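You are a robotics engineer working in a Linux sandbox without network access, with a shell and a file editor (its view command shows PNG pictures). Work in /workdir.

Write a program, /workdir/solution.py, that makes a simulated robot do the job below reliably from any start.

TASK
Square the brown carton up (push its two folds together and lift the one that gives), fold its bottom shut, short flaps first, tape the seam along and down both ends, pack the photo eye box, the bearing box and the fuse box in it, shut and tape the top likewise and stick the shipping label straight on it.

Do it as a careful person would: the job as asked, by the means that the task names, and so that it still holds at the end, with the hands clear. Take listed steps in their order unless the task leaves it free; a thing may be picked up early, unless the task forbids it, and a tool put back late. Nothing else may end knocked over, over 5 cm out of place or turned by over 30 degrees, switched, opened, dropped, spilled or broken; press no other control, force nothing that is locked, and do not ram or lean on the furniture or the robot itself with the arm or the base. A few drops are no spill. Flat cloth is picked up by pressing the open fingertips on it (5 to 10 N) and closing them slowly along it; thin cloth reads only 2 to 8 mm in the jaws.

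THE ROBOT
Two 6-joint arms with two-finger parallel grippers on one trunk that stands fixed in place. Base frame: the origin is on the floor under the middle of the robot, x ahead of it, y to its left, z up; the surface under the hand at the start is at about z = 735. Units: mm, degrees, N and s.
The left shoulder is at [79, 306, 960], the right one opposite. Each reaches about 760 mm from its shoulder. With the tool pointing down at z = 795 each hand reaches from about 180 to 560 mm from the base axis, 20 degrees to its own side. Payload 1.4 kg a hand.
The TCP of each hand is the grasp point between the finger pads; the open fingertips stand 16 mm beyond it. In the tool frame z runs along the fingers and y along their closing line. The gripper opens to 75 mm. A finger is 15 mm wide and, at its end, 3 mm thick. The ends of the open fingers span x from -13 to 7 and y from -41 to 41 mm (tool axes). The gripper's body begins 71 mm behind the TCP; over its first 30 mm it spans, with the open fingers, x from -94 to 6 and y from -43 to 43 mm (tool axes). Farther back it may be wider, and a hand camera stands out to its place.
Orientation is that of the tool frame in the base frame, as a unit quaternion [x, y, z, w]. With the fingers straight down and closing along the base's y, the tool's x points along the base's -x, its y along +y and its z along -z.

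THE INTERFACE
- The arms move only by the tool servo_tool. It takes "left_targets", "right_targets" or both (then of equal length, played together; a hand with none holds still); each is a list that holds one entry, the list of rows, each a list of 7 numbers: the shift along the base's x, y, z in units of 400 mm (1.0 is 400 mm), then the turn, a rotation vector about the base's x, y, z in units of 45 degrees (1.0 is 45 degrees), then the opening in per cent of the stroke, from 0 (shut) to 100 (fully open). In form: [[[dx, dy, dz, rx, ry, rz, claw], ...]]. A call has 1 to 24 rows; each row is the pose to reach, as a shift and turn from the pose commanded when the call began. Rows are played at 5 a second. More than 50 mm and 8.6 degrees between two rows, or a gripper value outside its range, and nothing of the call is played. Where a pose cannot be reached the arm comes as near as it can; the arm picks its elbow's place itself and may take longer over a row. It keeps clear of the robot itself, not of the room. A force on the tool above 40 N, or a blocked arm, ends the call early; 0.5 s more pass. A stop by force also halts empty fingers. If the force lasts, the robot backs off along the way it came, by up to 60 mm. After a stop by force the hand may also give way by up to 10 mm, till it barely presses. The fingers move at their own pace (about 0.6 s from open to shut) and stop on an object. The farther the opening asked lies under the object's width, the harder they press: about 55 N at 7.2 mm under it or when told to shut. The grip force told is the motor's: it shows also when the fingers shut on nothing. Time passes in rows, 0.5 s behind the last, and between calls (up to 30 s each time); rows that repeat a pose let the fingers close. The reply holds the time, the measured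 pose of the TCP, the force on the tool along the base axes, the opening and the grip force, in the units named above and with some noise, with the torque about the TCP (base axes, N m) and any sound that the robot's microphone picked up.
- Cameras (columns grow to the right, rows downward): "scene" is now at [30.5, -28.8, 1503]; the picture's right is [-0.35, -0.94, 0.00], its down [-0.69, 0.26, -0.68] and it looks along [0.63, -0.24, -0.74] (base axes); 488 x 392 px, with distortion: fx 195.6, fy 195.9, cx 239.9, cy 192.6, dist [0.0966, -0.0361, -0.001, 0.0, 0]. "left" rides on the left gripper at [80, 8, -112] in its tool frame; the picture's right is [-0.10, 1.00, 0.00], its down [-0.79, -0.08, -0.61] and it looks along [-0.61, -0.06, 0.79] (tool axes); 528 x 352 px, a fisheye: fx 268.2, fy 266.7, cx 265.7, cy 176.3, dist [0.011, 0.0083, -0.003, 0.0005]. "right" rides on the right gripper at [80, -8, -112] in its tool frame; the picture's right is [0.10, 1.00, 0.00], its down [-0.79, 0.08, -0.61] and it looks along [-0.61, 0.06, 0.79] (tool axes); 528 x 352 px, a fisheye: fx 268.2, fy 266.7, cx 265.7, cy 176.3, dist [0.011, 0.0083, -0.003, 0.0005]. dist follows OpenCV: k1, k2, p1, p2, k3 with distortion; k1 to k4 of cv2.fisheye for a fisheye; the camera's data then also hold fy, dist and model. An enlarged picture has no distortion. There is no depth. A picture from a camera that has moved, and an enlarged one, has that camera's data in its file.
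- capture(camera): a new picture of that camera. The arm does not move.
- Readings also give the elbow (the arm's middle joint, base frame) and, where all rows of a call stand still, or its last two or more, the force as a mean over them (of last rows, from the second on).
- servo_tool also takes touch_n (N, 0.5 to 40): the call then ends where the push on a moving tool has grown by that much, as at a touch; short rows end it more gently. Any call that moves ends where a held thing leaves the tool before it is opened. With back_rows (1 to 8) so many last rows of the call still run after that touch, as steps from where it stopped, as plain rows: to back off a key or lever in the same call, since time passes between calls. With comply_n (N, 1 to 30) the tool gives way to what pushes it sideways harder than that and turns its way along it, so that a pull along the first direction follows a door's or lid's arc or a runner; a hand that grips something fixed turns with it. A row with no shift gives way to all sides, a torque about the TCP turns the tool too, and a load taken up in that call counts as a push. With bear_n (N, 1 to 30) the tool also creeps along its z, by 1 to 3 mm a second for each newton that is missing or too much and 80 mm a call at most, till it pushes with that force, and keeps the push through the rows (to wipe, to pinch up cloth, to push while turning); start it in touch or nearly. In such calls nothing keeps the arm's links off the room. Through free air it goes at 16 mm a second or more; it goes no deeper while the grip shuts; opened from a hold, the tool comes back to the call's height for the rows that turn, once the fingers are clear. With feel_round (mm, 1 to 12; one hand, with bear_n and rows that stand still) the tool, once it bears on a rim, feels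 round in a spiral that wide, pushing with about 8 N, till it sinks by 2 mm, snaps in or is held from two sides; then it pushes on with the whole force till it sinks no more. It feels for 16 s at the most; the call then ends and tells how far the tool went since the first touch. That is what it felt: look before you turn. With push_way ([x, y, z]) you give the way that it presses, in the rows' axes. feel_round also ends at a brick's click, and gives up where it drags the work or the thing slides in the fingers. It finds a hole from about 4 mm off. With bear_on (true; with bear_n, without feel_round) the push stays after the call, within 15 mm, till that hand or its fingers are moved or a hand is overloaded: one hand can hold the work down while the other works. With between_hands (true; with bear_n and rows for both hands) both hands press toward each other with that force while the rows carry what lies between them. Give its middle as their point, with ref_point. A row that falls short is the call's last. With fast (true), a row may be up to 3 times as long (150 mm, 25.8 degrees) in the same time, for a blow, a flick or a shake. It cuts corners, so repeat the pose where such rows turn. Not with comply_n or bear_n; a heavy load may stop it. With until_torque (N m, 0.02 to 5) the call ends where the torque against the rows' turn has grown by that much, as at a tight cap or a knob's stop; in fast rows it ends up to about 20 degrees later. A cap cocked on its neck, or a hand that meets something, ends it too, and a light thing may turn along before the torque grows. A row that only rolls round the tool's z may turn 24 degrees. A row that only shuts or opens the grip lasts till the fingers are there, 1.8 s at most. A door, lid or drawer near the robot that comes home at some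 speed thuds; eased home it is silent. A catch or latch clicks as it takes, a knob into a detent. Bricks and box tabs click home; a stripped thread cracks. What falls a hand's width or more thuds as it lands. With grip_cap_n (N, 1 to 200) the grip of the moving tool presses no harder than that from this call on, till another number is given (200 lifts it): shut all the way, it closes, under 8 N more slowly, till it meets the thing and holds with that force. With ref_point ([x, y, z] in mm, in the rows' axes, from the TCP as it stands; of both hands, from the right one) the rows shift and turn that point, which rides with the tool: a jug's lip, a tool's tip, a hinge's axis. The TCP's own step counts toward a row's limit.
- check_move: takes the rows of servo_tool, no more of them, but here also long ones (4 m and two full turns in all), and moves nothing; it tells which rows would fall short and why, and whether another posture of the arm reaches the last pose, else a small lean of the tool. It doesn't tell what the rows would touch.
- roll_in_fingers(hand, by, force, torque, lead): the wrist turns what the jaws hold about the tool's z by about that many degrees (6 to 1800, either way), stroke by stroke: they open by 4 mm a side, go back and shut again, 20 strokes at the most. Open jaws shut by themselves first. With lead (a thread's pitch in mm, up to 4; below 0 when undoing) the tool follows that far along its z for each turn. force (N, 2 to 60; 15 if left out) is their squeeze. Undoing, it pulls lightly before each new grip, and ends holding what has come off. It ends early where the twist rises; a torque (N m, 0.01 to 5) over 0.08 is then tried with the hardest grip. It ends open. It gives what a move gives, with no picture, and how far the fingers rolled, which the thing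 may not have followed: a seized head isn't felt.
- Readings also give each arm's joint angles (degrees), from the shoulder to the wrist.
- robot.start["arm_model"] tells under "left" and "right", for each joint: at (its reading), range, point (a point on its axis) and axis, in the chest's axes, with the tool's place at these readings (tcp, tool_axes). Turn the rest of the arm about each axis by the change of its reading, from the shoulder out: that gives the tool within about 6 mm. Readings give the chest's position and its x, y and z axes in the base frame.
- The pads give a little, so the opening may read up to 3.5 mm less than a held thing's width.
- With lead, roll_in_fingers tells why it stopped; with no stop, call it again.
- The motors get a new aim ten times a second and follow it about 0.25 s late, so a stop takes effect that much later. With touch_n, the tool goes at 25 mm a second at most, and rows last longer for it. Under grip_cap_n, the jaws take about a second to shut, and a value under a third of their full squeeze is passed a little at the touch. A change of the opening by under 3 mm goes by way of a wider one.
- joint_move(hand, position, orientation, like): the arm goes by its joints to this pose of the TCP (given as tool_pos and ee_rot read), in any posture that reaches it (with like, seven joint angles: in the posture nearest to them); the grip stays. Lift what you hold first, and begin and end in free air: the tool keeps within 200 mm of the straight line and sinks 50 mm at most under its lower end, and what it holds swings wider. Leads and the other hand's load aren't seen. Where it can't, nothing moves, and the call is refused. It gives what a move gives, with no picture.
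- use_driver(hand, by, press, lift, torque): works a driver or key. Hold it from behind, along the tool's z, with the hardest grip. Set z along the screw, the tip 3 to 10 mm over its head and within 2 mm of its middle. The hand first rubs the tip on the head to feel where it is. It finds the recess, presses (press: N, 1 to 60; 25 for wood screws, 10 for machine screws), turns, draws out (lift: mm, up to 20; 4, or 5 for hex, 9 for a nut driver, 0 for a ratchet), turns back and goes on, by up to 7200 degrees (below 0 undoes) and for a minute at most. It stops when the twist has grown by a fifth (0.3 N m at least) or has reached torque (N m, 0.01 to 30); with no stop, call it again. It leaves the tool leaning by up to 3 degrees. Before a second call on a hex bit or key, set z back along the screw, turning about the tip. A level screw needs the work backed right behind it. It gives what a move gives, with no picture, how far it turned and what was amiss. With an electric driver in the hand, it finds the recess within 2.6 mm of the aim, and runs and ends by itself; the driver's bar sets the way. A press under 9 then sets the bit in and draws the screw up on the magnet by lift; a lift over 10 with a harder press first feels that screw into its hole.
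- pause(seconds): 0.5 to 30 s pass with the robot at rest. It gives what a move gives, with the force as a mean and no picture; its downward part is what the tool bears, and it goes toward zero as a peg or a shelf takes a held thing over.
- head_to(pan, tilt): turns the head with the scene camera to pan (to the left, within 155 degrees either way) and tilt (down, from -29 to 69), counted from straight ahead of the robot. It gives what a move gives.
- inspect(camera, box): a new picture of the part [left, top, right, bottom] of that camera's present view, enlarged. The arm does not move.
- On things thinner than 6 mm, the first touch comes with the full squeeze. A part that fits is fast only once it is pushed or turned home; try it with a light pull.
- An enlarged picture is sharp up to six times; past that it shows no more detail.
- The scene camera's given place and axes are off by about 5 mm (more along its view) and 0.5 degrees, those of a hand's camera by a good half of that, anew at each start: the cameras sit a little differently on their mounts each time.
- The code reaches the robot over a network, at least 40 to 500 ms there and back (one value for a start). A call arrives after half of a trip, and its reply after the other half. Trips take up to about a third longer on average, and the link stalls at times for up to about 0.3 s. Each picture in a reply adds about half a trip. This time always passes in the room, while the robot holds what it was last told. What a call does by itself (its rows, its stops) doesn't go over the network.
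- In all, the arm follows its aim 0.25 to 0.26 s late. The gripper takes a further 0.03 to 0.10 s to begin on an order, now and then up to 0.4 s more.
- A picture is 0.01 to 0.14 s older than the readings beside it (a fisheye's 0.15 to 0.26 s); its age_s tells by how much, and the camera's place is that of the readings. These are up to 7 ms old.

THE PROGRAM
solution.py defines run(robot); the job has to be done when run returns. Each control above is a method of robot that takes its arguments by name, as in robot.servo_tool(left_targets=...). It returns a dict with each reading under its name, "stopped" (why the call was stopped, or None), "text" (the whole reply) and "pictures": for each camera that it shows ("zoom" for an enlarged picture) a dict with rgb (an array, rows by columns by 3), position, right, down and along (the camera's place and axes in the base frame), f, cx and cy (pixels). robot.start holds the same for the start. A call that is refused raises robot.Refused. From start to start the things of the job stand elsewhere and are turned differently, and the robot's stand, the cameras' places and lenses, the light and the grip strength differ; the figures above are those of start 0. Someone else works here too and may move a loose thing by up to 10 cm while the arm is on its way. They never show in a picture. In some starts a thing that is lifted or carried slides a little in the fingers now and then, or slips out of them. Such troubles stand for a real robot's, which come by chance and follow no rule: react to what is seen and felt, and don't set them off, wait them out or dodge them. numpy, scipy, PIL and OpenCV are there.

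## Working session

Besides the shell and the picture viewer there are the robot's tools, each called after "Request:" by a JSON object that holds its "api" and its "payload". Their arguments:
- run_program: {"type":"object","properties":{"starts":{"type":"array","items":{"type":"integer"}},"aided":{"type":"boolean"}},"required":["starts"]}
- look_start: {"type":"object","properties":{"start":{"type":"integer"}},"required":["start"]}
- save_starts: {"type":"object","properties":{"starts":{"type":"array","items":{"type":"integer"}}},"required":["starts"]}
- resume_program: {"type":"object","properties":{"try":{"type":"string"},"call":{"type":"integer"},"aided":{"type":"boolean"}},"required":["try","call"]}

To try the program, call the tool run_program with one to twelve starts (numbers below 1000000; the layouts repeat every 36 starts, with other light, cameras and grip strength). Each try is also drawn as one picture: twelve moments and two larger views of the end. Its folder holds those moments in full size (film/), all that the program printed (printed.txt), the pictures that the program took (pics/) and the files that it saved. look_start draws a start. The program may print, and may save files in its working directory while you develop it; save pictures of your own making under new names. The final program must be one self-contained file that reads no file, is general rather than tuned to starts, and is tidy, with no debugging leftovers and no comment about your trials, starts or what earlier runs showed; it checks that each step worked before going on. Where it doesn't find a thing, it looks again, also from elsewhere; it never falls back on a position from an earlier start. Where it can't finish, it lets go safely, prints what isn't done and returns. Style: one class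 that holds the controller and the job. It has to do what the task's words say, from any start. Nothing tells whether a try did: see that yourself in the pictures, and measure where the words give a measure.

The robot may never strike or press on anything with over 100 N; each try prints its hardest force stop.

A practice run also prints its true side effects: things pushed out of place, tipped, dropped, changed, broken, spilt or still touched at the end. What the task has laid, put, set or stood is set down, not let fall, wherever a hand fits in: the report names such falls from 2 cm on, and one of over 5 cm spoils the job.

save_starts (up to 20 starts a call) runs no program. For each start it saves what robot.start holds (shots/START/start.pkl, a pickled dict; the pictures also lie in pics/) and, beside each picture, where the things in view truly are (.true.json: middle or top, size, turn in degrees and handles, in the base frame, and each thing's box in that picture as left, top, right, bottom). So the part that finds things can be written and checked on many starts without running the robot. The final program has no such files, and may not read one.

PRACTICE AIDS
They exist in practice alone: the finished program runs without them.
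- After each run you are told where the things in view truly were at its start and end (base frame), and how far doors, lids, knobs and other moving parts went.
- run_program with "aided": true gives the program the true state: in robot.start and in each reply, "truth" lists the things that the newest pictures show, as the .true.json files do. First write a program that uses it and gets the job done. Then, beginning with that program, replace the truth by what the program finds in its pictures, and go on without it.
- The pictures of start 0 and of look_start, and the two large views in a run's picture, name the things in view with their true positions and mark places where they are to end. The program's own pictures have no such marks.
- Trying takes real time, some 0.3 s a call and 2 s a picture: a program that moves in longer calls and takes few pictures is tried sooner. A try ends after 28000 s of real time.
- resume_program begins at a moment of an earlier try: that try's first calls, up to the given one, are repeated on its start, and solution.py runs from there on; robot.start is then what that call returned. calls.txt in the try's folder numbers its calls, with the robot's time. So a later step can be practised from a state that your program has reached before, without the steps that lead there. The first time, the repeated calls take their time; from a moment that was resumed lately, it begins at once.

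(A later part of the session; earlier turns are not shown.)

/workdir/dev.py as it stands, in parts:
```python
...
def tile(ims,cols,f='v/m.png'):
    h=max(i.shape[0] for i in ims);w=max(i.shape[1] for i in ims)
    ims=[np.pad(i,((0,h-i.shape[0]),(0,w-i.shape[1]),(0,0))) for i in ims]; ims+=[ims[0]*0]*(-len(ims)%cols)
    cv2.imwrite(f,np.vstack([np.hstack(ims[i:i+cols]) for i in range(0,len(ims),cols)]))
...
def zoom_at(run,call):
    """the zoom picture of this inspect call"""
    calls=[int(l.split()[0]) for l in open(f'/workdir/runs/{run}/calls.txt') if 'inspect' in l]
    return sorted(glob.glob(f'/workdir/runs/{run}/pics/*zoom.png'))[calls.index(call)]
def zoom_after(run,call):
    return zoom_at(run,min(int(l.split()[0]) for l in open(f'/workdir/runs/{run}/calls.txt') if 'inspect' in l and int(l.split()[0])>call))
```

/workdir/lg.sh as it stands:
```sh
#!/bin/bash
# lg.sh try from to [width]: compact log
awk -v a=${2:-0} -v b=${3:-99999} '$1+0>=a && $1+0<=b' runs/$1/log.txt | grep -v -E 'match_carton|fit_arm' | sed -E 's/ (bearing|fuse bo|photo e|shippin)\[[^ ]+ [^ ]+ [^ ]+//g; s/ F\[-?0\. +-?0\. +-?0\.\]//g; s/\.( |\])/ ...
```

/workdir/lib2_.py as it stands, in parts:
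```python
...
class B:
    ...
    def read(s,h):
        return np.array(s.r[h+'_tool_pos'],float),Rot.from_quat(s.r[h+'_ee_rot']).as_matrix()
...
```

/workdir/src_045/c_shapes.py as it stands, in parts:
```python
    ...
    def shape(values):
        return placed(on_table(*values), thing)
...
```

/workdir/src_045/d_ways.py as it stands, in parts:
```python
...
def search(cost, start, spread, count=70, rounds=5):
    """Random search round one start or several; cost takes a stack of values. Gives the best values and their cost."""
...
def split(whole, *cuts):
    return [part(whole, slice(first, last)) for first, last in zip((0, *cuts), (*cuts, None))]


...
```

View /workdir/runs/045_start27/film.png

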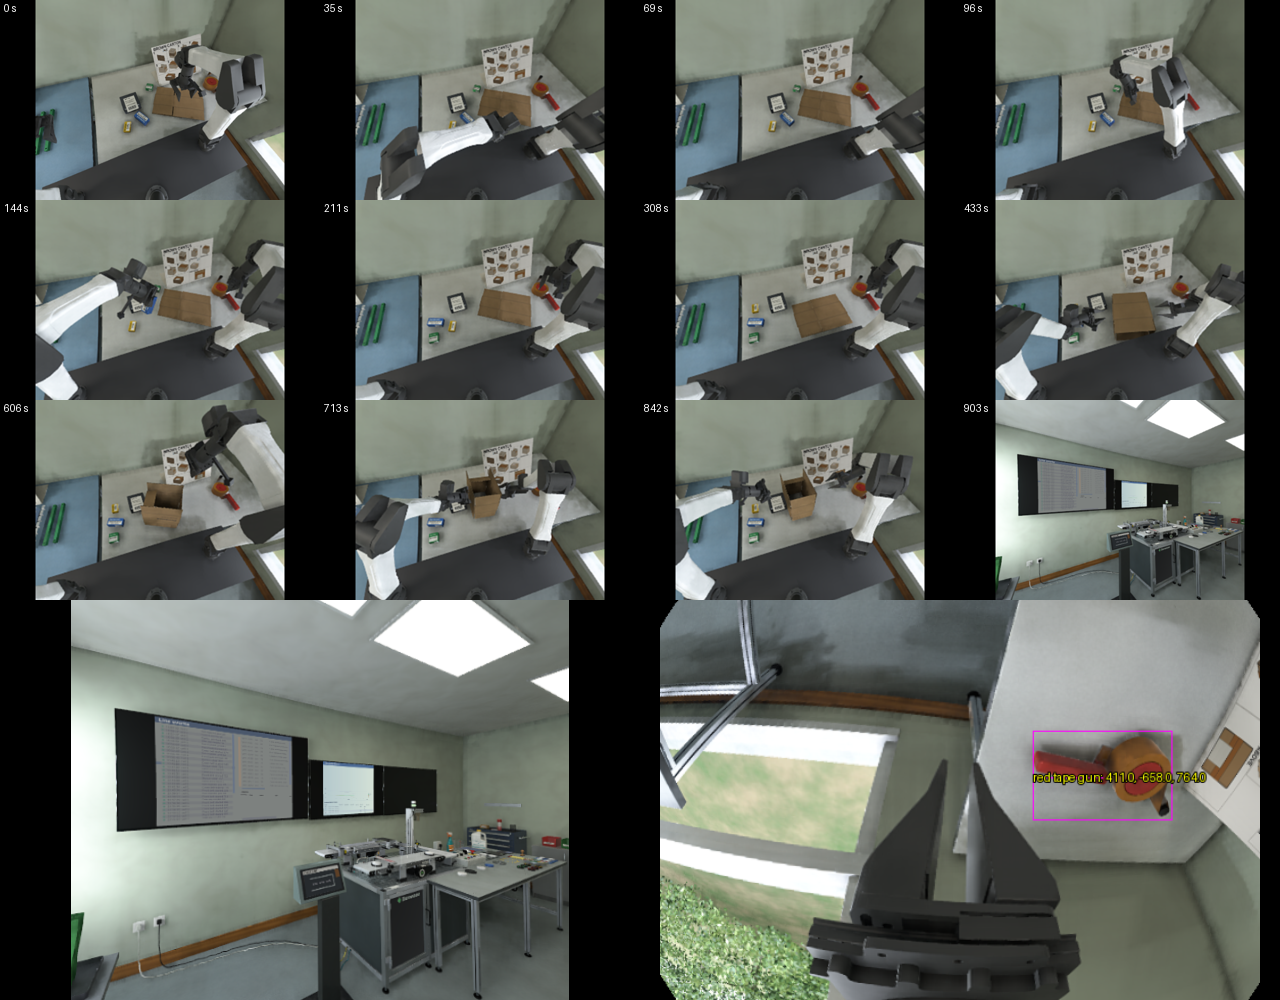

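```bash
cd /workdir && sed -n 145,152p runs/045_start27/calls.txt | cut -c1-400; grep -h 'STOP.*force' runs/045_*/log.txt runs/042_*/log.txt | cut -c1-220; cat dev.py; sed -n 95,158p src/a_geo.py; ls runs/045_start27/pics | sed -n '60,100p' | tr '\n' ' '
```

```text
145 320.3 s servo_tool
146 323.1 s servo_tool
147 324.9 s servo_tool
148 327.7 s servo_tool
149 329.9 s servo_tool
150 330.8 s joint_move
151 331.6 s joint_move
152 333.6 s servo_tool
 585 1440  104 STOP servo_tool stopped in row 2 (left hand): the force on the tool passed its limit at 40 N (the readings [12, 77, 0, 27, 73, 106, 117] [-41, 0, 0, 100, 60, 90, 0]
 157  359   54 STOP servo_tool stopped in row 7 (left hand): the force on the tool passed its limit at 40 N (the readings [39, 49, 0, 121, -33, 74, 71] [-47, 45, 0, 102, 39, 62, -16]
 170  398   61 STOP servo_tool stopped in row 6 (left hand): the force on the tool passed its limit at 40 N (the readings [40, 49, 0, 121, -35, 73, 71] [-47, 45, 0, 102, 39, 62, -16]
 183  437   68 STOP servo_tool stopped in row 6 (left hand): the force on the tool passed its limit at 40 N (the readings [40, 49, 0, 121, -35, 73, 71] [-47, 45, 0, 102, 38, 62, -16]
 227  579   81 STOP servo_tool stopped in row 8 (left hand): the force on the tool passed its limit at 40 N (the readings [32, 49, 0, 123, -67, 62, 89] [-55, 19, 0, 150, 16, 38, 45]
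 149  330   41 STOP servo_tool stopped in row 6 (left hand): the force on the tool passed its limit at 40 N (the readings [44, 46, 0, 128, -44, 78, 82] [-52, 50, 0, 97, 45, 56, -30]
 142  297   34 STOP servo_tool stopped in row 6 (left hand): the force on the tool passed its limit at 40 N (the readings [21, 47, 0, 111, -16, 75, 68] [-20, 60, 0, 70, 49, 58, -5]
 115  229   22 STOP servo_tool stopped in row 4 (right hand): the force on the tool passed its limit at 47 N (the reading [58, 46, 0, 81, 34, 87, -5] [-23, 14, 0, 145, 2, 107, 68]
 424 1096   66 STOP servo_tool stopped in row 12 (right hand): the force on the tool passed its limit at 40 N (the readin [35, 28, 0, 151, -58, 67, -46] [-1, 49, 0, 114, 6, 30, 69]
import glob,json,pickle,time,sys,os
os.environ.setdefault('OMP_NUM_THREADS','1'); os.environ.setdefault('OPENBLAS_NUM_THREADS','1')
_all=f'/tmp/all_{os.getpid()}.py'
open(_all,'w').write(''.join(open(f).read() for f in sorted(glob.glob('/workdir/src/*.py'))))
exec(compile(open(_all).read(),_all,'exec'))
np.set_printoptions(precision=1,suppress=True,linewidth=200)
def load(f):
    c=json.load(open(f[:-4]+'.json')); c['rgb']=cv2.imread(f)[...,::-1].copy(); return c
def draw(view,shape,im=None,col=(0,255,0),s=1):
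    if im is None: im=cv2.resize(np.ascontiguousarray(view['rgb'][...,::-1]),None,fx=s,fy=s,interpolation=cv2.INTER_CUBIC)
    for c,V in shape:
        r=(project(view,outline(view,V,10)@V)+.5)*s-.5
        cv2.polylines(im,[np.round(r*16).astype(np.int32)],True,col,1,cv2.LINE_AA,4)
    return im
def tile(ims,cols,f='v/m.png'):
    h=max(i.shape[0] for i in ims);w=max(i.shape[1] for i in ims)
    ims=[np.pad(i,((0,h-i.shape[0]),(0,w-i.shape[1]),(0,0))) for i in ims]; ims+=[ims[0]*0]*(-len(ims)%cols)
    cv2.imwrite(f,np.vstack([np.hstack(ims[i:i+cols]) for i in range(0,len(ims),cols)]))
def tp(t,dyaw=0): return np.array([*t['centre'][:2],t['yaw']+dyaw])
class _U(pickle.Unpickler):
    def find_class(s,m,n):
        return globals()[n] if n in globals() and not m.startswith('numpy') and m!='builtins' else super().find_class(m,n)
def job_at(run,call):
    k,st=_U(open(f'/workdir/runs/{run}/state_{call}.pkl','rb')).load()
    j=Packer.__new__(Packer); j.__dict__.update({'gun_home':None,**st},loads=dict.fromkeys(SIDE,EMPTY),returns={},homes={},adrift=set()); j.boxes={n:Box(*st.get('boxes',BOXES)[n]) for n in BOXES}; return j
def zoom_at(run,call):
    """the zoom picture of this inspect call"""
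    calls=[int(l.split()[0]) for l in open(f'/workdir/runs/{run}/calls.txt') if 'inspect' in l]
    return sorted(glob.glob(f'/workdir/runs/{run}/pics/*zoom.png'))[calls.index(call)]
def zoom_after(run,call):
    return zoom_at(run,min(int(l.split()[0]) for l in open(f'/workdir/runs/{run}/calls.txt') if 'inspect' in l and int(l.split()[0])>call))
UPPER_ARM, FOREARM, ELBOW_RISE, WRIST, HAND, HAND_OFFSET = 264., 245., 60., 74., 166.3 + TIP, 44.
JOINT_AXES = (Z, Y, Y, Y, Z, X)
JOINT_LOW = np.array([-148, -88, 18, -88, -88, -118.])
JOINT_HIGH = np.array([148, 118, 175, 88, 88, 118.])
STIFFNESS = np.radians([80, 80, 80, 10, 10, 10])     # N m a degree, of the motors
FLEX = np.array([0, .05, .05, .5, .4, 0])            # degrees a N m that the readings miss
MOST_LAG = 102.                                      # an arm that lags much more is taken for blocked
LINK_MASSES = np.array([1.4, 1., .45, .35, .65])
LINKS = (shift(), shift(20), shift(z=UPPER_ARM) @ turn(Y, -90), shift(FOREARM, 0, ELBOW_RISE), shift(WRIST), shift())
LAST_LINK = shift(HAND, 0, -HAND_OFFSET) @ turn(Y, 90)


def arm_frames(hand, joints):
    """The poses of the six joints and of the fingertips."""
    frames = [shift(60, 300 * SIDE[hand], 960)]
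    for link, axis, angle in zip(LINKS, JOINT_AXES, np.moveaxis(joints, -1, 0)):
        frames.append(frames[-1] @ link @ turn(axis, angle))
    return frames[1:] + [frames[-1] @ LAST_LINK]


def solve_arm(hand, pose):
    """The joints for a pose, and how far they are from their limits (negative: out of reach)."""
    wrist = origin(pose @ inverse(LAST_LINK)) - [60, 300 * SIDE[hand], 960]
    yaw = bearing(wrist[..., 0], wrist[..., 1])
    local = turn(Z, -yaw) @ pose @ turn(Y, -90)
    pitch = wrap(bearing(local[..., 0, 0], -local[..., 2, 0]) - 60) + 60
    swing = np.degrees(np.arcsin(np.clip(local[..., 1, 0], -1, 1)))
    rest = turn(Z, -swing) @ turn(Y, -pitch) @ local
    out = length(wrist[..., :2]) - 20 - WRIST * cos(pitch)
    up = wrist[..., 2] + WRIST * sin(pitch)
    a, b, c = UPPER_ARM, np.hypot(FOREARM, ELBOW_RISE), np.hypot(out, up)
    shoulder = bearing(up, out) - np.degrees(np.arccos(np.clip((a * a + c * c - b * b) / (2 * a * c), -1, 1)))
    elbow = bearing(FOREARM, ELBOW_RISE) + np.degrees(np.arccos(np.clip((c * c - a * a - b * b) / (2 * a * b), -1, 1)))
    roll = bearing(rest[..., 1, 1], rest[..., 2, 1])
    joints = np.stack([yaw, shoulder, elbow, pitch - shoulder - elbow + 90, swing, roll], -1)
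    room = np.minimum(joints - JOINT_LOW, JOINT_HIGH - joints).min(-1)
    return joints, np.minimum(room, (a + b - c) / 2)


def levers(frames):
    """The axes of the joints, and how far the fingertips move for a radian of each."""
    axes = np.stack([direct(frame, axis) for frame, axis in zip(frames, JOINT_AXES)], -2)
    return axes, np.cross(axes, np.stack([origin(frames[6]) - origin(frame) for frame in frames[:6]], -2))


def sag(frames):
    """How far the arm's own weight bends each joint beyond its reading."""
    at = [origin(frame) for frame in frames]
    centres = np.stack([(at[1] + at[2]) / 2, (at[2] + at[3]) / 2, at[4], origin(frames[5] @ shift(25)),
                        origin(frames[6] @ shift(-HAND_OFFSET, 0, -111))], -2)
    torques = []
    for k, (frame, axis) in enumerate(zip(frames, JOINT_AXES)):
        borne = slice(max(k - 1, 0), None)
        lever = LINK_MASSES[borne] @ (centres[..., borne, :] - at[k][..., None, :])
        torques.append((direct(frame, axis) * np.cross(lever, -9.81 * Z)).sum(-1))
    return np.stack(torques, -1) / 1000 * FLEX


def true_pose(hand, joints, errors):
    """Where the fingertips are at these readings; errors holds six joint offsets and a shift."""
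    bent = joints + errors[:6] + sag(arm_frames(hand, joints))
    return shift(*errors[6:9]) @ arm_frames(hand, bent)[-1]


084_zoom.png 085_zoom.json 085_zoom.png 086_zoom.json 086_zoom.png 087_zoom.json 087_zoom.png 088_zoom.json 088_zoom.png 090_zoom.json 090_zoom.png 091_zoom.json 091_zoom.png 092_zoom.json 092_zoom.png 098_left.json 098_left.png 115_zoom.json 115_zoom.png 116_zoom.json 116_zoom.png 117_zoom.json 117_zoom.png 121_right.json 121_right.png 137_zoom.json 137_zoom.png 138_zoom.json 138_zoom.png 140_zoom.json 140_zoom.png 141_zoom.json 141_zoom.png 145_left.json 145_left.png 159_zoom.json 159_zoom.png 168_zoom.json 168_zoom.png 177_zoom.json 177_zoom.png 
```

```bash
cd /workdir && cat > t.py <<'E'
exec(open('dev.py').read())
ims=[cv2.imread(zoom_at('045_start27',c)) for c in (175,185,195,204,217,231)]
print([i.shape for i in ims])
tile([cv2.resize(i,(480,int(480*i.shape[0]/i.shape[1]))) for i in ims],3)
E
python t.py
```

```text
[(392, 488, 3), (392, 488, 3), (392, 488, 3), (392, 488, 3), (392, 488, 3), (392, 488, 3)]
```

View /workdir/v/m.png

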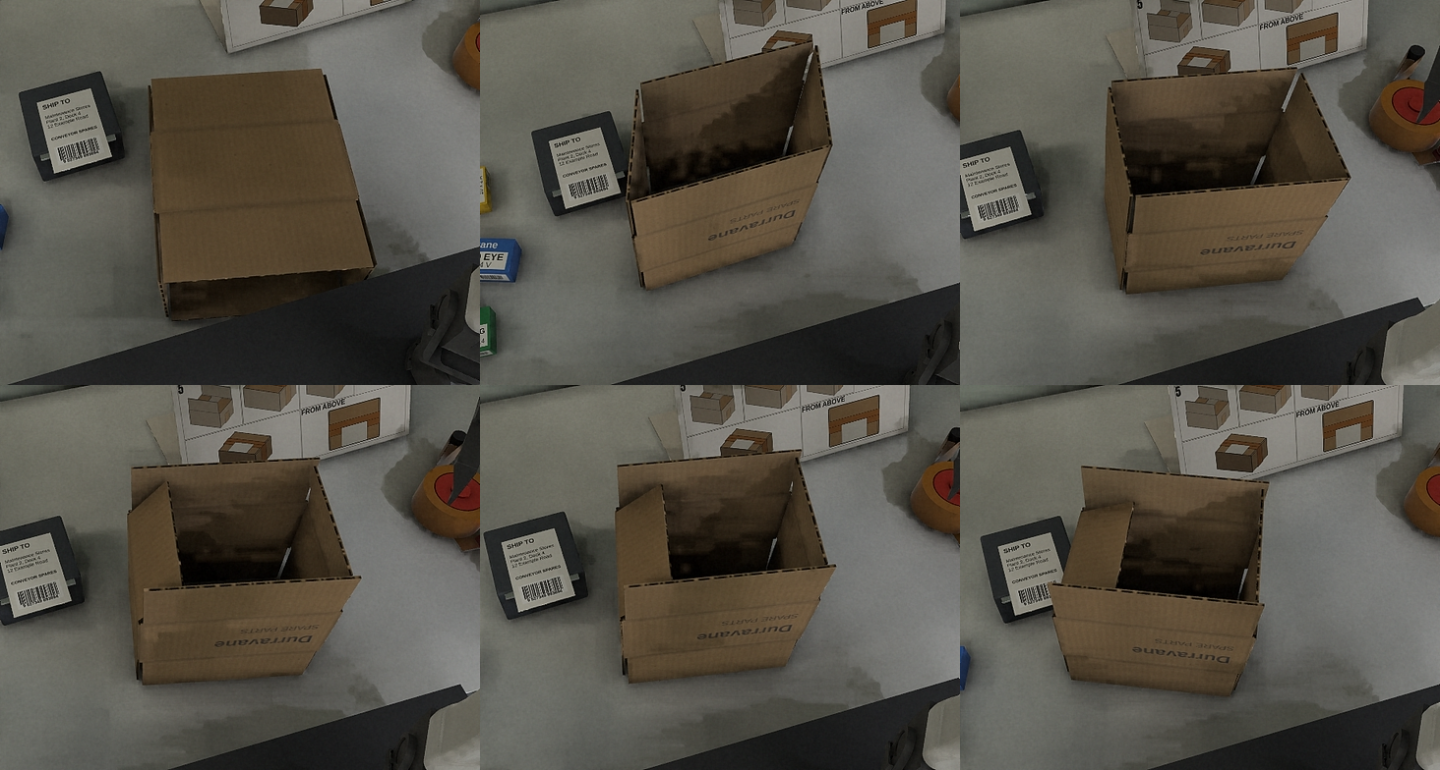

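```bash
cd /workdir && ./lg.sh 045_start26 135 156 200; ./lg.sh 045_start26 191 260 200; cat > t.py <<'E'
exec(open('dev.py').read())
ims=[cv2.imread(zoom_after('045_start26',c)) for c in (190,206,208,217,232,243)]
tile([cv2.resize(i,(400,int(400*i.shape[0]/i.shape[1]))) for i in ims],3)
E
python t.py
```

```text
 135 263 31 l [366 -179 794] e[-2 1 -5] w0 | r [384 -549 794] e[-1 1 -3] w0
 138 272 31 measure: 0 [418.1 -303.6 -120.1] Bw=178 brown c[431, -309, 737]y-120t0 lw=2
 138 272 38 slide [418.1 -303.6 -120.1] -> [337.4 -187.5 -93.8]
 142 297 39 l [295 -130 794] e[-2 1 -4] w0 | r [407 -483 794] e[-2 2 -3] w0
 145 306 39 measure: 0 [374.7 -241.3 -102.7] Bw=178 brown c[387, -247, 737]y-103t0 lw=2
 145 306 46 slide [374.7 -241.3 -102.7] -> [337.4 -187.5 -93.8]
 149 329 47 l [245 -99 794] e[-2 2 -5] w0 | r [420 -426 794] e[-3 1 -3] w0
 152 337 47 measure: 0 [342.5 -192.8 -92.6] Bw=178 brown c[355, -199, 737]y-93t0 lw=2
 152 337 53 plan left cost 12.0 option 23
 152 337 53 plan right cost 11.1 option 13
 155 354 53 l [348 -63 744] e[-1 0 1] w0 | r [330 -472 744] e[-1 -1 3] w0
 156 356 53 l [348 -63 736] e[-3 3 1] F[0 0 -2] w0 | r [330 -472 736] e[-0 -2 1] F[0 0 -2] w0
 191 453 69 measure_corner: 2.2 [342.5 -192.8 -92.5] Bw=178 brown c[355, -199, 737]y-93t0 lw=2
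 191 453 75 plan left cost 14.0 option 23
 191 453 75 plan right cost 11.5 option 13
 194 470 75 l [348 -63 744] e[-0 1 1] w0 | r [330 -472 744] e[0 -2 2] w0
 195 473 75 l [348 -63 736] e[-3 4 0] F[0 0 -2] w0 | r [330 -472 736] e[-1 -3 0] F[0 0 -2] w0
 196 476 76 l [347 -83 736] e[0 8 -0] F[0 0 -1] w0 | r [330 -472 744] e[-3 1 -2] w0
 197 478 76 r [331 -448 744] e[-0 -4 -3] w0
 198 480 76 r [331 -448 746] e[-1 -4 -2] w0
 198 480 76 trim: [0 0 2.4] left [-0.6 -4.1 0.2]
 199 481 76 l [347 -85 736] e[-1 5 1] F[-0 -4 -1] w0 | r [331 -450 746] e[2 -7 -1] F[0 4 -0] w0
 200 485 76 l [347 -85 736] e[-5 2 -1] F[-1 -19 -1] w0 | r [331 -450 746] e[1 -10 -2] F[1 19 0] w0
 201 490 76 l [347 -85 736] e[-4 1 -0] F[-0 -10 -1] w0 | r [332 -428 816] e[0 -13 -5] F[0 10 -2] w0
 201 490 76 break_open: True span 364.4
 202 495 76 l [347 -85 736] e[-2 1 -1] F[-0 -3 -1] w0 | r [340 -247 875] e[-2 -3 -4] F[0 3 -2] w16
 203 497 76 l [352 27 805] e[1 -0 -2] w0 | r [340 -247 875] e[-5 -2 -6] F[0 2 -4] w16
 204 499 76 r [342 -195 839] e[-2 -16 9] F[0 1 -4] w15
 206 521 76 r [333 -407 941] e[-1 2 1] w16
 208 526 76 measure_corner: 92.7 [311.2 -170.7 -105.7] Bw=88 brown c[322, -176, 737]y-106t0 rw=92
 208 526 76 ==== 4 stand it bottom up
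 209 526 77 measure: 0 [311.2 -170.6 -105.6] Bw=88 brown c[322, -176, 737]y-106t0 rw=92
 209 526 78 squeeze half 113 [311.2 -170.6 -105.6] -> [344.2 -170.2 -118 ]
 209 526 78 plan left cost 16.0 option 3
 209 526 78 plan right cost 18.8 option 27
 212 540 79 l [347 -44 813] e[0 1 1] w48 | r [276 -297 813] e[-1 0 0] w48
 213 542 79 l [342 -60 813] e[2 3 3] F[-2 -7 1] w48 | r [280 -281 813] e[1 -3 0] F[2 7 1] w48
 215 550 79 l [398 -69 861] e[-13 -15 11] F[-3 -6 1] w48 | r [290 -271 861] e[16 13 30] F[3 6 1] w48
 216 553 79 l [421 -26 931] e[0 -1 -3] w48 | r [267 -314 931] e[1 -0 0] w48
 219 560 79 measure: 1 [340.2 -200.7 -115 ] Bw=88 brown c[351, -206, 737]y-115t0 ltf=4 rw=92
 219 560 79 let_go RuntimeError: the carton did not turn over
 220 562 79 l [306 499 1052] e[0 -1 0] w60
 221 565 79 r [286 -495 1038] e[-0 0 -1] w60
 223 568 79 ==== 4 stand it bottom up
 224 568 79 measure: 0 [340.1 -200.7 -115 ] Bw=88 brown c[351, -206, 737]y-115t0 ltf=4 rw=92
 224 568 81 squeeze half 113 [340.1 -200.7 -115 ] -> [340.3 -168.6 -115.9]
 224 568 81 plan left cost 48.8 option 23
 224 568 81 plan right cost 40.5 option 17
 227 579 81 STOP servo_tool stopped in row 8 (left hand): the force on the tool passed its limit at 40 N
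 229 581 81 let_go RuntimeError: stopped in row 8 (left hand): the force on the tool passed its limit at 40 N
 230 583 81 l [412 -70 914] e[1 0 -1] w59
 231 585 81 r [283 -328 882] e[-2 2 -1] w60
 233 596 81 ==== 4 stand it bottom up
 234 596 81 measure: 0 [340.1 -200.8 -115 ] Bw=88 brown c[351, -206, 737]y-115t0 ltf=4 rw=92
 234 596 83 squeeze half 113 [340.1 -200.8 -115 ] -> [340.3 -168.6 -115.9]
 234 596 83 plan left cost 48.9 option 23
 234 596 83 plan right cost 40.4 option 17
 237 608 83 l [396 -82 813] e[16 2 45] w47 | r [285 -320 813] e[-1 0 -1] w48
 238 610 83 l [389 -97 813] e[18 -1 45] F[-3 -6 1] w47 | r [292 -304 813] e[-2 3 2] F[3 6 1] w48
 240 617 83 l [390 -66 861] e[-15 -30 38] F[-3 -6 1] w48 | r [290 -272 861] e[6 5 8] F[3 6 1] w48
 241 621 83 l [412 -22 931] e[-2 -2 -0] w48 | r [269 -316 931] e[0 1 -0] w48
 244 627 84 measure: 1 [315.9 -124.2 -129 ] Bw=88 brown c[328, -129, 737]y-129t0 rw=92
 244 627 84 let_go RuntimeError: the carton did not turn over
 245 630 84 l [306 500 1051] e[-0 0 0] w60
 246 632 84 r [286 -497 1039] e[-1 0 -1] w60
 248 635 84 ==== 4 stand it bottom up
 249 635 84 measure: 0 [316.2 -123.9 -129.1] Bw=88 brown c[328, -129, 737]y-129t0 rw=92
 249 635 85 squeeze half 113 [316.2 -123.9 -129.1] -> [335.5 -178.2 -114.3]
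 249 635 85 plan right cost 168.0 option 20
 249 635 85 let_go RuntimeError: the right hand has no way there
 250 639 85 l [306 501 1051] e[-0 -0 -1] w72
 251 641 85 r [287 -497 1040] e[-2 1 -1] w72
 255 644 86 final Bw=88 brown c[328, -129, 737]y-129t0 rw=92 -672.0, 764.0], 17.0)]
 257 650 86 end
```

View /workdir/v/m.png

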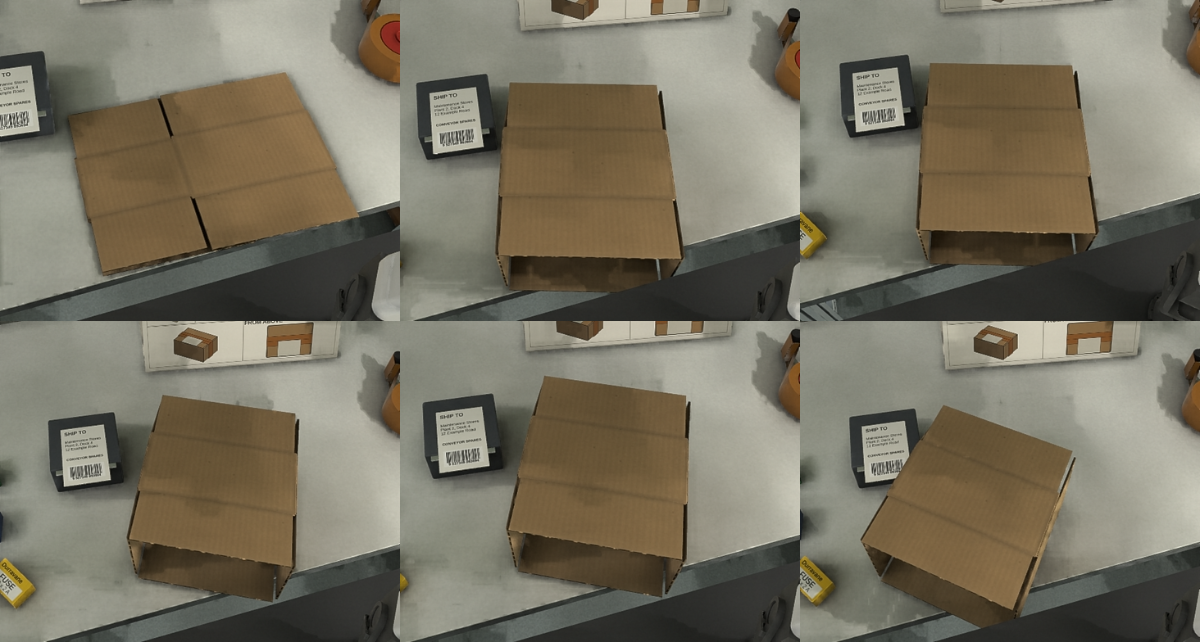

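```bash
cd /workdir && ./lg.sh 045_start19 160 310 210 | cut -c1-190 | grep -v -E '^ ?[0-9]+ [0-9]+ [0-9]+ l \[[^|]*$' | sed -E 's/ Bw=.*//; s/ F\[[^]]*\]//g' 
```

```text
 162 440 56 measure: 0 [424.4 -87.2 1.9]
 164 452 60 l [421 1 967] e[0 0 4] w0 | r [427 -176 967] e[0 0 -0] w0
 165 457 60 l [424 -65 917] e[3 0 -1] w0 | r [425 -109 917] e[1 -1 -4] w0
 169 476 60 r [427 -165 994] e[0 -0 -3] w0
 169 476 60 gun grip [-37.3 -18 -16.9] tilt 21 cost 0.0
 171 481 60 r [490 -554 847] e[0 1 3] w52
 173 482 60 confirm: [3.5 -1.1 0.4]
 174 485 60 r [492 -555 747] e[2 -0 4] w52
 175 487 60 r [492 -555 747] e[1 -1 2] w22
 176 490 60 r [492 -555 847] e[14 -7 22] w0
 176 490 60 let_go RuntimeError: the tape gun slipped
 177 491 60 STOP servo_tool stopped in row 1 (right hand): the held thing left the tool; the commanded pose is now the [51, 32, 0, 74, 41, 92, 5] [-33, 48, 0, 60, 51, 76, -25]
 180 494 60 r [506 -561 929] e[-1 0 -1] w12
 184 508 60 ==== 6 fold the long flaps and tape the seam of the bottom
 185 508 61 measure: 3 [429.7 -98.6 0.6]
 192 514 61 refind: tape gun [500.4 -580.6 -1 ] true ([507.0, -588.0, 764.0], -1.0, 0)
 192 514 61 gun grip [-37.3 -18 -16.9] tilt 21 cost 0.0
 192 514 61 gun grip [-37.3 -18 -16.9] tilt 21 cost 0.0
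 195 527 65 l [429 -10 967] e[0 0 3] w0 | r [431 -187 967] e[1 -0 0] w0
 196 533 65 l [429 -77 917] e[-2 4 -1] w0 | r [430 -121 917] e[-2 -3 -4] w0
 200 552 65 r [430 -176 994] e[0 0 -1] w0
 200 552 65 gun grip [-37.3 -18 -16.9] tilt 21 cost 0.0
 202 558 65 r [463 -598 847] e[-0 1 2] w52
 204 559 65 confirm: [4.5 -2.3 0.1]
 205 561 65 r [465 -599 747] e[1 -1 4] w52
 206 564 65 r [465 -599 747] e[1 -0 2] w22
 207 566 65 r [465 -599 847] e[0 -0 -4] w22
 207 566 65 plan right cost 13.8 option 0
 209 568 65 roll_tape in hand [-1.1 -0.6 -1.1 0.5 -0.4 -0.5] 0.51 est [503.2 -581.9 860.1] true ([508.0, -588.0, 858.0], 0) q [-39.1 52.2 56.1 56.4 16.1 -34.1] lag [-0 -2.4 -0.5 -2 1.3 0.3]
 212 578 65 r [557 -80 1035] e[-2 -0 7] w22
 213 579 65 r [557 -80 1035] e[-2 -0 7] w22
 214 580 65 r [559 -81 1029] e[-2 0 6] w22
 214 580 65 trim: [2.2 -0.6 -6.1] left [-0.2 0.3 -0.3]
 215 584 65 heard rip
 215 584 65 r [542 -81 1077] e[1 -1 -4] w22 | l [385 -99 915] e[-1 7 5] w41
 216 584 65 roll: roller [125 -1 161] e[-2 -2 -4] turn [-0 1 -1]
 217 587 65 r [487 -81 1109] e[-1 -0 -4] w22 | l [385 -99 915] e[-3 5 6] w41
 218 587 65 roll: roller [88 0 194] e[-8 0 -5] turn [0 2 0]
 219 590 65 heard snap, rip, rip
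 219 590 65 r [459 -81 1109] e[5 -1 -5] w22 | l [385 -99 915] e[-4 5 5] w41
 220 590 65 roll: roller [60 0 194] e[7 -4 -5] turn [-1 -1 -0]
 221 593 65 heard rip
 221 593 65 r [548 -80 1116] e[-2 1 6] w22 | l [385 -99 915] e[-4 5 6] w41
 222 593 65 roll: roller [149 0 202] e[-3 2 6] turn [0 0 -0]
 222 593 65 let_go RuntimeError: the tape does not run
 224 597 65 r [546 -80 1122] e[0 -0 -1] w22
 227 610 65 heard snap
 229 614 65 r [492 -555 847] e[-0 -0 4] w22
 230 615 65 r [492 -555 847] e[-0 -0 4] w22
 230 615 65 trim: [0 0 0] left [-0.3 -0.4 4.1]
 231 618 65 r [492 -555 747] e[4 -4 9] w22
 232 620 65 r [492 -555 747] e[2 -1 4] w52
 233 622 65 r [492 -555 847] e[-0 1 -5] w52
 234 625 65 ==== 6 fold the long flaps and tape the seam of the bottom
 235 625 66 measure: 4 [428.9 -102.5 1.3]
 237 628 66 refind: tape gun [531.5 -544.6 -4.5] true ([538.0, -552.0, 764.0], -4.0, 0)
 237 628 66 gun grip [-37.3 -18 -16.9] tilt 21 cost 0.0
 237 628 66 gun grip [-37.3 -18 -16.9] tilt 21 cost 0.0
 240 640 70 l [427 -14 967] e[0 1 3] w0 | r [431 -191 967] e[0 -0 -0] w0
 241 646 70 l [428 -81 917] e[-4 11 -1] w0 | r [429 -125 917] e[-10 -7 -4] w0
 245 664 70 r [431 -180 994] e[0 -1 -1] w0
 245 664 70 gun grip [-37.3 -18 -16.9] tilt 21 cost 0.0
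 247 670 70 r [493 -560 847] e[-0 0 0] w52
 249 671 70 confirm: [3.7 -1.6 0.4]
 250 674 70 r [495 -561 747] e[0 -0 3] w52
 251 676 70 r [495 -561 747] e[-0 -0 3] w22
 252 678 70 r [495 -561 847] e[0 0 -3] w21
 252 678 70 plan right cost 11.2 option 0
 254 680 70 roll_tape in hand [-5.6 -1 -24.7 2 7.4 -0.9] 0.38 est [533.5 -545.2 861.6] true ([532.0, -551.0, 822.0], 15) q [-33.5 51.4 57.4 53.8 13.5 -25.2] lag [0.1 -1.9 -1.3 -1.8 0.8 0.1]
 257 691 70 r [556 -83 1035] e[-1 -1 -0] w21
 258 692 70 r [556 -83 1035] e[-1 -1 -0] w21
 258 692 70 trim: [0 0 0] left [-1.6 -4.9 0.3]
 259 695 70 r [539 -83 1083] e[-17 5 -6] w21 | l [384 -104 915] e[-7 12 5] w41
 260 695 70 roll: roller [122 0 167] e[-61 6 -3] turn [0 14 -1]
 261 697 70 r [539 -83 1083] e[1 -1 -1] w21 | l [384 -104 915] e[-9 8 6] w41
 262 697 70 roll: roller [122 0 167] e[1 -3 -0] turn [-1 -0 -0]
 263 700 70 r [556 -83 1035] e[-1 -0 3] w21
 263 700 70 trim: [0 0 0] left [-1.2 -2.7 2.8]
 264 703 70 r [539 -83 1083] e[-21 7 -7] w21 | l [384 -104 915] e[-4 9 5] w41
 265 703 70 roll: roller [122 0 167] e[-78 11 -2] turn [1 18 -1]
 266 705 70 r [539 -83 1083] e[-0 0 -2] w21 | l [384 -104 915] e[-6 5 5] w41
 267 705 70 roll: roller [122 0 167] e[-3 0 -2] turn [0 1 -0]
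 268 708 70 r [556 -83 1035] e[-2 0 4] w21
 268 708 70 trim: [0 0 0] left [-1.2 -0.2 4.4]
 269 710 70 STOP servo_tool stopped in row 9 (right hand): the held thing left the tool; the commanded pose is now the [53, 38, 0, 67, 44, 97, 15] [3, 48, 0, 58, 73, 13, 100]
 271 712 70 let_go RuntimeError: stopped in row 9 (right hand): the held thing left the tool; the commanded pose is now the measured one
 273 715 70 r [515 -73 1046] e[-0 -0 0] w12
 277 728 71 ==== 6 fold the long flaps and tape the seam of the bottom
 278 728 71 measure: 4 [445.6 -140.1 -10.8]
 301 750 73 let_go RuntimeError: not found: tape gun
 303 753 73 r [62 -540 1024] e[0 0 0] w24
 307 758 73 final
 309 764 73 end
```

```bash
cd /workdir && grep -h -E 'roll: roller|heard|====.*tape' runs/045_start{28,34,12,3,4,16,32,1,11}/log.txt | python3 -c "
import sys,re
row=''
for l in sys.stdin:
    if '====' in l: print(row); row=''
    elif 'heard' in l: row+=l.split('heard ')[1].strip().replace('rip','r').replace('snap','S').replace(', ','')+' '
    else:
        m=re.search(r'roller \[(.*?)\] e\[(.*?)\]',l); a=[int(float(v)) for v in m[1].split()]; e=[int(float(v)) for v in m[2].split()]
        row+=f'{a[0]}:{e[0]},{e[1]},{e[2]} | '
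print(row)
"; grep -h 'in hand' runs/045_*/log.txt | sed -E 's/.*in hand //; s/ q .*//; s/ +/ /g' | cut -c1-110 | awk '{printf "%s;  ", $0} NR%2==0{print ""}' | sed -E 's/est \[[^]]*\] true//g'
```

```text
r 122:0,-2,1 | 88:-4,0,-2 | rr 60:6,-3,-2 | rrrrr -131:-3,0,-1 | r -125:4,-4,-1 | r -125:4,-2,1 | S -125:3,-2,-2 | 
rr 122:7,3,5 | 88:-6,1,-3 | rr 60:3,-1,-5 | rrrrr -131:-5,1,-2 | r -125:-3,0,-2 | r -125:-3,1,-1 | S -125:-6,2,-2 | 

r 122:1,-2,-1 | r 88:-6,2,-2 | rr 60:7,-3,-2 | S 
r 122:1,-3,1 | 88:-7,1,-3 | rr 60:6,-5,-3 | rrrr -131:-1,1,3 | r -125:5,-5,0 | r -125:5,-5,0 | S -125:3,-4,-3 | 
rr 122:4,2,0 | 88:-9,1,-6 | rr 60:5,-3,-6 | rrrrr -131:-4,3,0 | r -125:-3,3,-1 | r -125:-3,3,0 | S -125:-4,3,-1 | 

r 122:1,-1,-2 | 88:-8,1,-4 | rr 60:7,-2,-4 | rrrr -131:0,0,0 | r -125:3,-5,-4 | r -125:3,-4,-2 | S -125:2,-4,-3 | 
rr 123:5,3,3 | 88:-10,1,-7 | r 60:2,-2,-6 | rrrrr -131:0,0,-1 | r -125:0,-1,-2 | r -125:0,-1,0 | S -125:0,-1,-1 | 

r 122:5,-1,-2 | 88:-6,0,-6 | rr 60:7,-2,-4 | rrrr -131:3,0,4 | r -125:7,-5,1 | r -125:7,-3,5 | -125:8,-4,2 | S -125:5,-3,1 | 
rr 122:8,1,-2 | 88:-9,2,-5 | rr 60:3,-1,-5 | rrrrr -131:2,0,1 | r -125:4,-4,-2 | r -125:4,-4,-2 | S -125:3,-2,-1 | 

r 122:1,-2,-5 | 88:-8,0,-5 | rr 60:8,-3,-3 | rrrrr -131:-1,0,1 | r -125:5,-6,-1 | r -125:5,-5,3 | -125:4,-4,-1 | S -125:2,-3,-1 | 
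rr 122:5,2,-5 | 88:-11,1,-5 | rr 60:3,-2,-6 | rrrrr -131:-1,0,0 | r -125:0,-3,-2 | r -125:0,-3,-1 | S -125:-1,-2,-1 | 

r 122:7,-2,3 | 88:-8,0,-5 | rr 60:7,-2,-4 | rrrr -131:0,-1,1 | r -125:4,-3,-1 | r -125:3,-4,0 | S -125:3,-2,-2 | 
rSrr 122:8,1,2 | 88:-9,2,-5 | r 60:5,-4,-5 | rrrrr -131:-5,1,-1 | r -125:-1,0,0 | r -125:-1,2,1 | S -125:-2,1,-1 | 

r 124:-2,-2,-2 | r 88:-8,1,-3 | r 60:7,-3,-2 | rrrrr -131:-3,1,0 | r -125:1,-4,-4 | r -125:2,-3,0 | -125:1,-3,-2 | S -125:-1,-2,-2 | 
rr 122:4,2,-3 | 88:-8,2,-7 | rr 60:5,-3,-6 | rrrrr -131:0,1,0 | r -125:-1,0,-1 | r -125:-1,0,0 | S -125:-1,0,0 | 

r 122:4,-2,6 | 88:-7,0,-6 | r 60:6,-4,-5 | rrrrr -131:-2,1,1 | r -125:9,-6,0 | r -125:7,-5,4 | -125:8,-7,1 | S -125:6,-5,-3 | 
rr 122:7,1,0 | 88:-9,1,-7 | rr 60:1,-3,-9 | rrrrr -131:2,0,0 | r -125:3,0,0 | r -125:2,-1,1 | S -125:1,-1,1 | 

r 122:2,0,-3 | 88:-1,0,0 | rr 60:12,-2,2 | rrrr -131:1,0,1 | Sr -125:6,-3,1 | r -125:6,-3,2 | S -125:7,-4,2 | 
122:4,1,-1 | 122:5,-1,0 | 122:2,0,2 | 122:5,-1,-2 | 122:-5,1,-3 | 122:4,-1,0 | 
r 122:4,1,3 | 88:-7,1,-7 | r 60:7,-5,-6 | rrrr -131:3,1,2 | r -125:8,-5,2 | r -125:8,-2,5 | -125:8,-4,1 | S -125:6,-2,0 | 
[ 4.2 1.9 -5.8 4.1 3.5 0.2] 0.46  ([371.0, -627.0, 860.0], 1);  [-4. -0.1 -0.8 1.3 0.7 -0.6] 0.51  ([189.0, -72.0, 1075.0], 91);  
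[-3.1 -0.3 -0.9 -0.6 -0.3 -0.6] 0.54  ([370.0, -628.0, 857.0], 1);  [-4. -0.3 -2.2 0.5 -0. -0.7] 0.54  ([240.0, -144.0, 1005.0], 91);  
[-1.4 0.9 -3.5 0.5 -0.6 0.3] 0.58  ([474.0, -588.0, 858.0], 0);  [-0.9 0.9 -4.2 -0.1 -0.5 -0.1] 0.55  ([493.0, -592.0, 857.0], 0);  
[-3.3 0.7 -1.4 -0.6 -0.8 -0.1] 0.51  ([497.0, -599.0, 860.0], 0);  [-5.9 -0.6 -0.8 -0.5 -0.4 -0.5] 0.52  ([248.0, -126.0, 1080.0], 91);  
[-9.4 -2.2 4.4 -2.9 -5.6 -1.5] 0.45  ([535.0, -492.0, 857.0], 1);  [-11.2 -2.3 5.7 -2.7 -4.7 -1.1] 0.42  ([210.0, -106.0, 1076.0], 91);  
[-10.4 -1.9 3.8 -3.1 -5.8 -1.4] 0.46  ([532.0, -492.0, 857.0], 1);  [-6. -1.2 -2.3 1.4 0.9 -0.7] 0.50  ([227.0, -111.0, 1003.0], 91);  
[-1.2 0.9 -4.5 0.1 0.1 0.1] 0.55  ([388.0, -685.0, 858.0], 0);  [-6.1 -0.4 -4.5 0.9 0.3 -0.7] 0.48  ([154.0, -77.0, 1077.0], 90);  
[-1.3 1. -3.3 0.2 0.3 -0.1] 0.53  ([388.0, -689.0, 859.0], 1);  [ 2.6 0.8 -4.3 1.1 1. -0.3] 0.45  ([276.0, -165.0, 1002.0], 92);  
[-1.1 -0.6 -1.1 0.5 -0.4 -0.5] 0.51  ([508.0, -588.0, 858.0], 0);  [ -5.6 -1. -24.7 2. 7.4 -0.9] 0.38  ([532.0, -551.0, 822.0], 15);  
[ 0.3 -0.8 -1.3 -1. -1.2 -0.6] 0.57  ([440.0, -536.0, 858.0], 0);  [-3.8 -1.1 -0.7 -0. -1.3 -0.4] 0.57  ([245.0, -96.0, 1075.0], 90);  
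[-0.7 -0.7 -3.5 -0.8 -1. -0.4] 0.58  ([440.0, -536.0, 855.0], 1);  [-5.6 -1.3 -1. -0.3 -1.9 -0.6] 0.51  ([243.0, -105.0, 1003.0], 91);  
[-3.3 0.7 -4.6 -0.8 -0.8 -0.2] 0.53  ([471.0, -612.0, 857.0], 0);  [-5.1 -0.1 -4.9 0.1 -0.9 -0.8] 0.50  ([229.0, -116.0, 1078.0], 91);  
[-2.1 0.8 -7.1 -0.7 -0.4 -0.2] 0.54  ([471.0, -614.0, 855.0], 0);  [-5.4 -0.5 -5. 0. -1.4 -0.9] 0.53  ([187.0, -113.0, 1005.0], 91);  
[-1.8 -0. 0.7 0.4 -0.4 0.2] 0.57  ([440.0, -686.0, 856.0], 6);  [-3.9 -0.6 2. -0.1 -0.8 -0.3] 0.55  ([167.0, -59.0, 1076.0], 91);  
[-1.5 -0.1 3.7 0.5 -0.2 0. ] 0.57  ([441.0, -691.0, 858.0], 6);  [-2.2 -0.3 3.2 0.3 -0.2 -0.3] 0.57  ([253.0, -169.0, 1005.0], 91);  
[ 0.5 -0.7 -0.8 0.1 -0.7 -0.2] 0.52  ([602.0, -600.0, 859.0], 0);  [ -1.5 -0.2 -10.2 0.3 3.2 0.1] 0.43  ([597.0, -603.0, 857.0], 1);  
[-1.3 -0.3 -8.8 -1. 2.6 0.1] 0.43  ([268.0, -99.0, 1078.0], 91);  [-2.2 -0.9 -2. 0. -0.2 0.1] 0.54  ([593.0, -610.0, 855.0], 7);  
[-7.9 -1.2 2.4 -2.9 -3.7 -0.9] 0.44  ([271.0, -162.0, 1005.0], 92);  [-3.1 -0.9 1.5 0. -0.5 -0.5] 0.51  ([499.0, -560.0, 861.0], 0);  
[-2.4 -0.5 -0.2 0.9 0.4 -0.5] 0.56  ([262.0, -106.0, 1077.0], 91);  [-4.7 -0.6 -1.4 0.4 -0.8 -0.1] 0.55  ([496.0, -563.0, 858.0], 1);  
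[-4.5 -1. -2.4 0.3 -0.4 -0.7] 0.57  ([258.0, -165.0, 1005.0], 91);  
```

```bash
cd /workdir && ./lg.sh 045_start11 240 412 250 | grep -E 'roll:|measure|heard|trim|====|let_go|haul|plan' | sed -E 's/ (Bw|bbf|btf|ftf|lbf|rbf|rtf|ltf|rw|lw|fbf)=[-0-9]+//g; s/turn/t/' | cut -c1-150
```

```text
 255 628 58 trim: [0 0 0] left [0.3 0.8 3.1]
 256 631 58 heard rip
 257 631 58 roll: roller [122 0 167] e[2 0 -3] t [0 -0 0] brown c[443, -71, 861]y178t90
 259 634 58 roll: roller [88 -0 194] e[-1 0 0] t [0 1 -0] brown c[443, -71, 861]y178t90
 260 638 58 heard rip, rip
 261 638 58 roll: roller [60 -0 194] e[12 -2 2] t [-0 -2 -0] brown c[443, -71, 861]y178t90
 264 650 58 heard rip, rip, rip, rip
 266 653 58 roll: roller [-131 -0 181] e[1 0 1] t [0 -0 -0] brown c[443, -68, 861]y178t90
 267 656 58 heard snap, rip
 268 656 58 roll: roller [-125 0 159] e[6 -3 1] t [-1 -1 -1] brown c[452, -68, 861]y180t90
 269 658 58 heard rip
 270 658 58 roll: roller [-125 0 125] e[6 -3 2] t [-1 -1 -1] brown c[452, -68, 861]y180t90
 271 660 58 heard snap
 272 660 58 roll: roller [-125 0 125] e[7 -4 2] t [-1 -1 -1] brown c[452, -68, 861]y180t90
 273 664 58 let_go RuntimeError: the tape broke off
 281 685 58 trim: [0 0 0] left [-1.2 -0.8 3.2]
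 289 708 58 ==== 6 fold the long flaps and tape the seam of the bottom
 290 708 59 measure: 4 [443.4 -153.1 -0.9] brown c[452, -68, 861]y180t90
 292 712 62 haul [443.4 -153.1 -0.9] -> [440.2 -147.2 -3.5]
 301 746 63 measure: 0 [442.2 -148.9 -3.8] brown c[454, -64, 861]y177t90
 317 804 67 plan right cost 11.2 option 0
 323 818 67 trim: [0 0 0] left [0.7 1.2 4 ]
 325 821 67 roll: roller [122 0 167] e[4 1 -1] t [0 -1 -0] brown c[454, -72, 861]y177t90
 327 823 67 roll: roller [122 0 167] e[5 -1 0] t [-0 -1 -0] brown c[454, -72, 861]y177t90
 328 826 67 trim: [0 0 0] left [1.1 -0.2 2.6]
 330 830 67 roll: roller [122 0 167] e[2 -0 2] t [0 -0 -0] brown c[454, -72, 861]y177t90
 332 832 67 roll: roller [122 0 167] e[5 -1 -2] t [0 -1 -0] brown c[454, -72, 861]y177t90
 333 834 67 trim: [0 0 0] left [0.7 -0.2 4.9]
 335 838 67 roll: roller [122 0 167] e[-5 1 -3] t [0 2 -0] brown c[454, -72, 861]y177t90
 337 840 67 roll: roller [122 0 167] e[4 -1 0] t [0 -1 -0] brown c[454, -72, 861]y177t90
 337 840 67 let_go RuntimeError: the tape does not stick
 345 866 68 trim: [0 0 0] left [1.8 -2.3 4.4]
 349 877 68 ==== 6 fold the long flaps and tape the seam of the bottom
 350 877 68 measure: 4 [439.7 -156.4 -2.4] brown c[450, -73, 861]y178t90
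 352 880 72 haul [439.7 -156.4 -2.4] -> [440.2 -147.2 -3.5]
 361 911 72 measure: 0 [442.7 -149 -4 ] brown c[455, -65, 861]y177t90
 375 962 76 plan right cost 19.6 option 0
 381 976 76 trim: [0 0 0] left [1.9 1.7 4.7]
 382 980 76 heard rip
 383 980 76 roll: roller [122 0 167] e[4 1 3] t [0 -1 0] brown c[455, -69, 861]y177t90
 385 983 76 roll: roller [88 0 194] e[-7 1 -7] t [0 2 -0] brown c[455, -69, 861]y177t90
 386 987 76 heard rip
 387 987 76 roll: roller [60 0 194] e[7 -5 -6] t [-1 -0 -0] brown c[455, -69, 861]y177t90
 390 1000 76 heard rip, rip, rip, rip
 392 1002 76 roll: roller [-131 0 181] e[3 1 2] t [0 -0 0] brown c[455, -67, 861]y177t90
 393 1005 76 heard rip
 394 1005 76 roll: roller [-125 0 159] e[8 -5 2] t [-1 -1 -1] brown c[459, -67, 861]y178t90
 395 1007 76 heard rip
 396 1007 76 roll: roller [-125 0 125] e[8 -2 5] t [-0 -1 -1] brown c[459, -67, 861]y178t90
 398 1009 76 roll: roller [-125 0 125] e[8 -4 1] t [-1 -1 -1] brown c[459, -67, 861]y178t90
 399 1011 76 heard snap
 400 1011 76 roll: roller [-125 0 125] e[6 -2 0] t [-0 -1 -0] brown c[459, -67, 861]y178t90
 409 1034 77 trim: [0 0 0] left [2 0.2 2.9]
```

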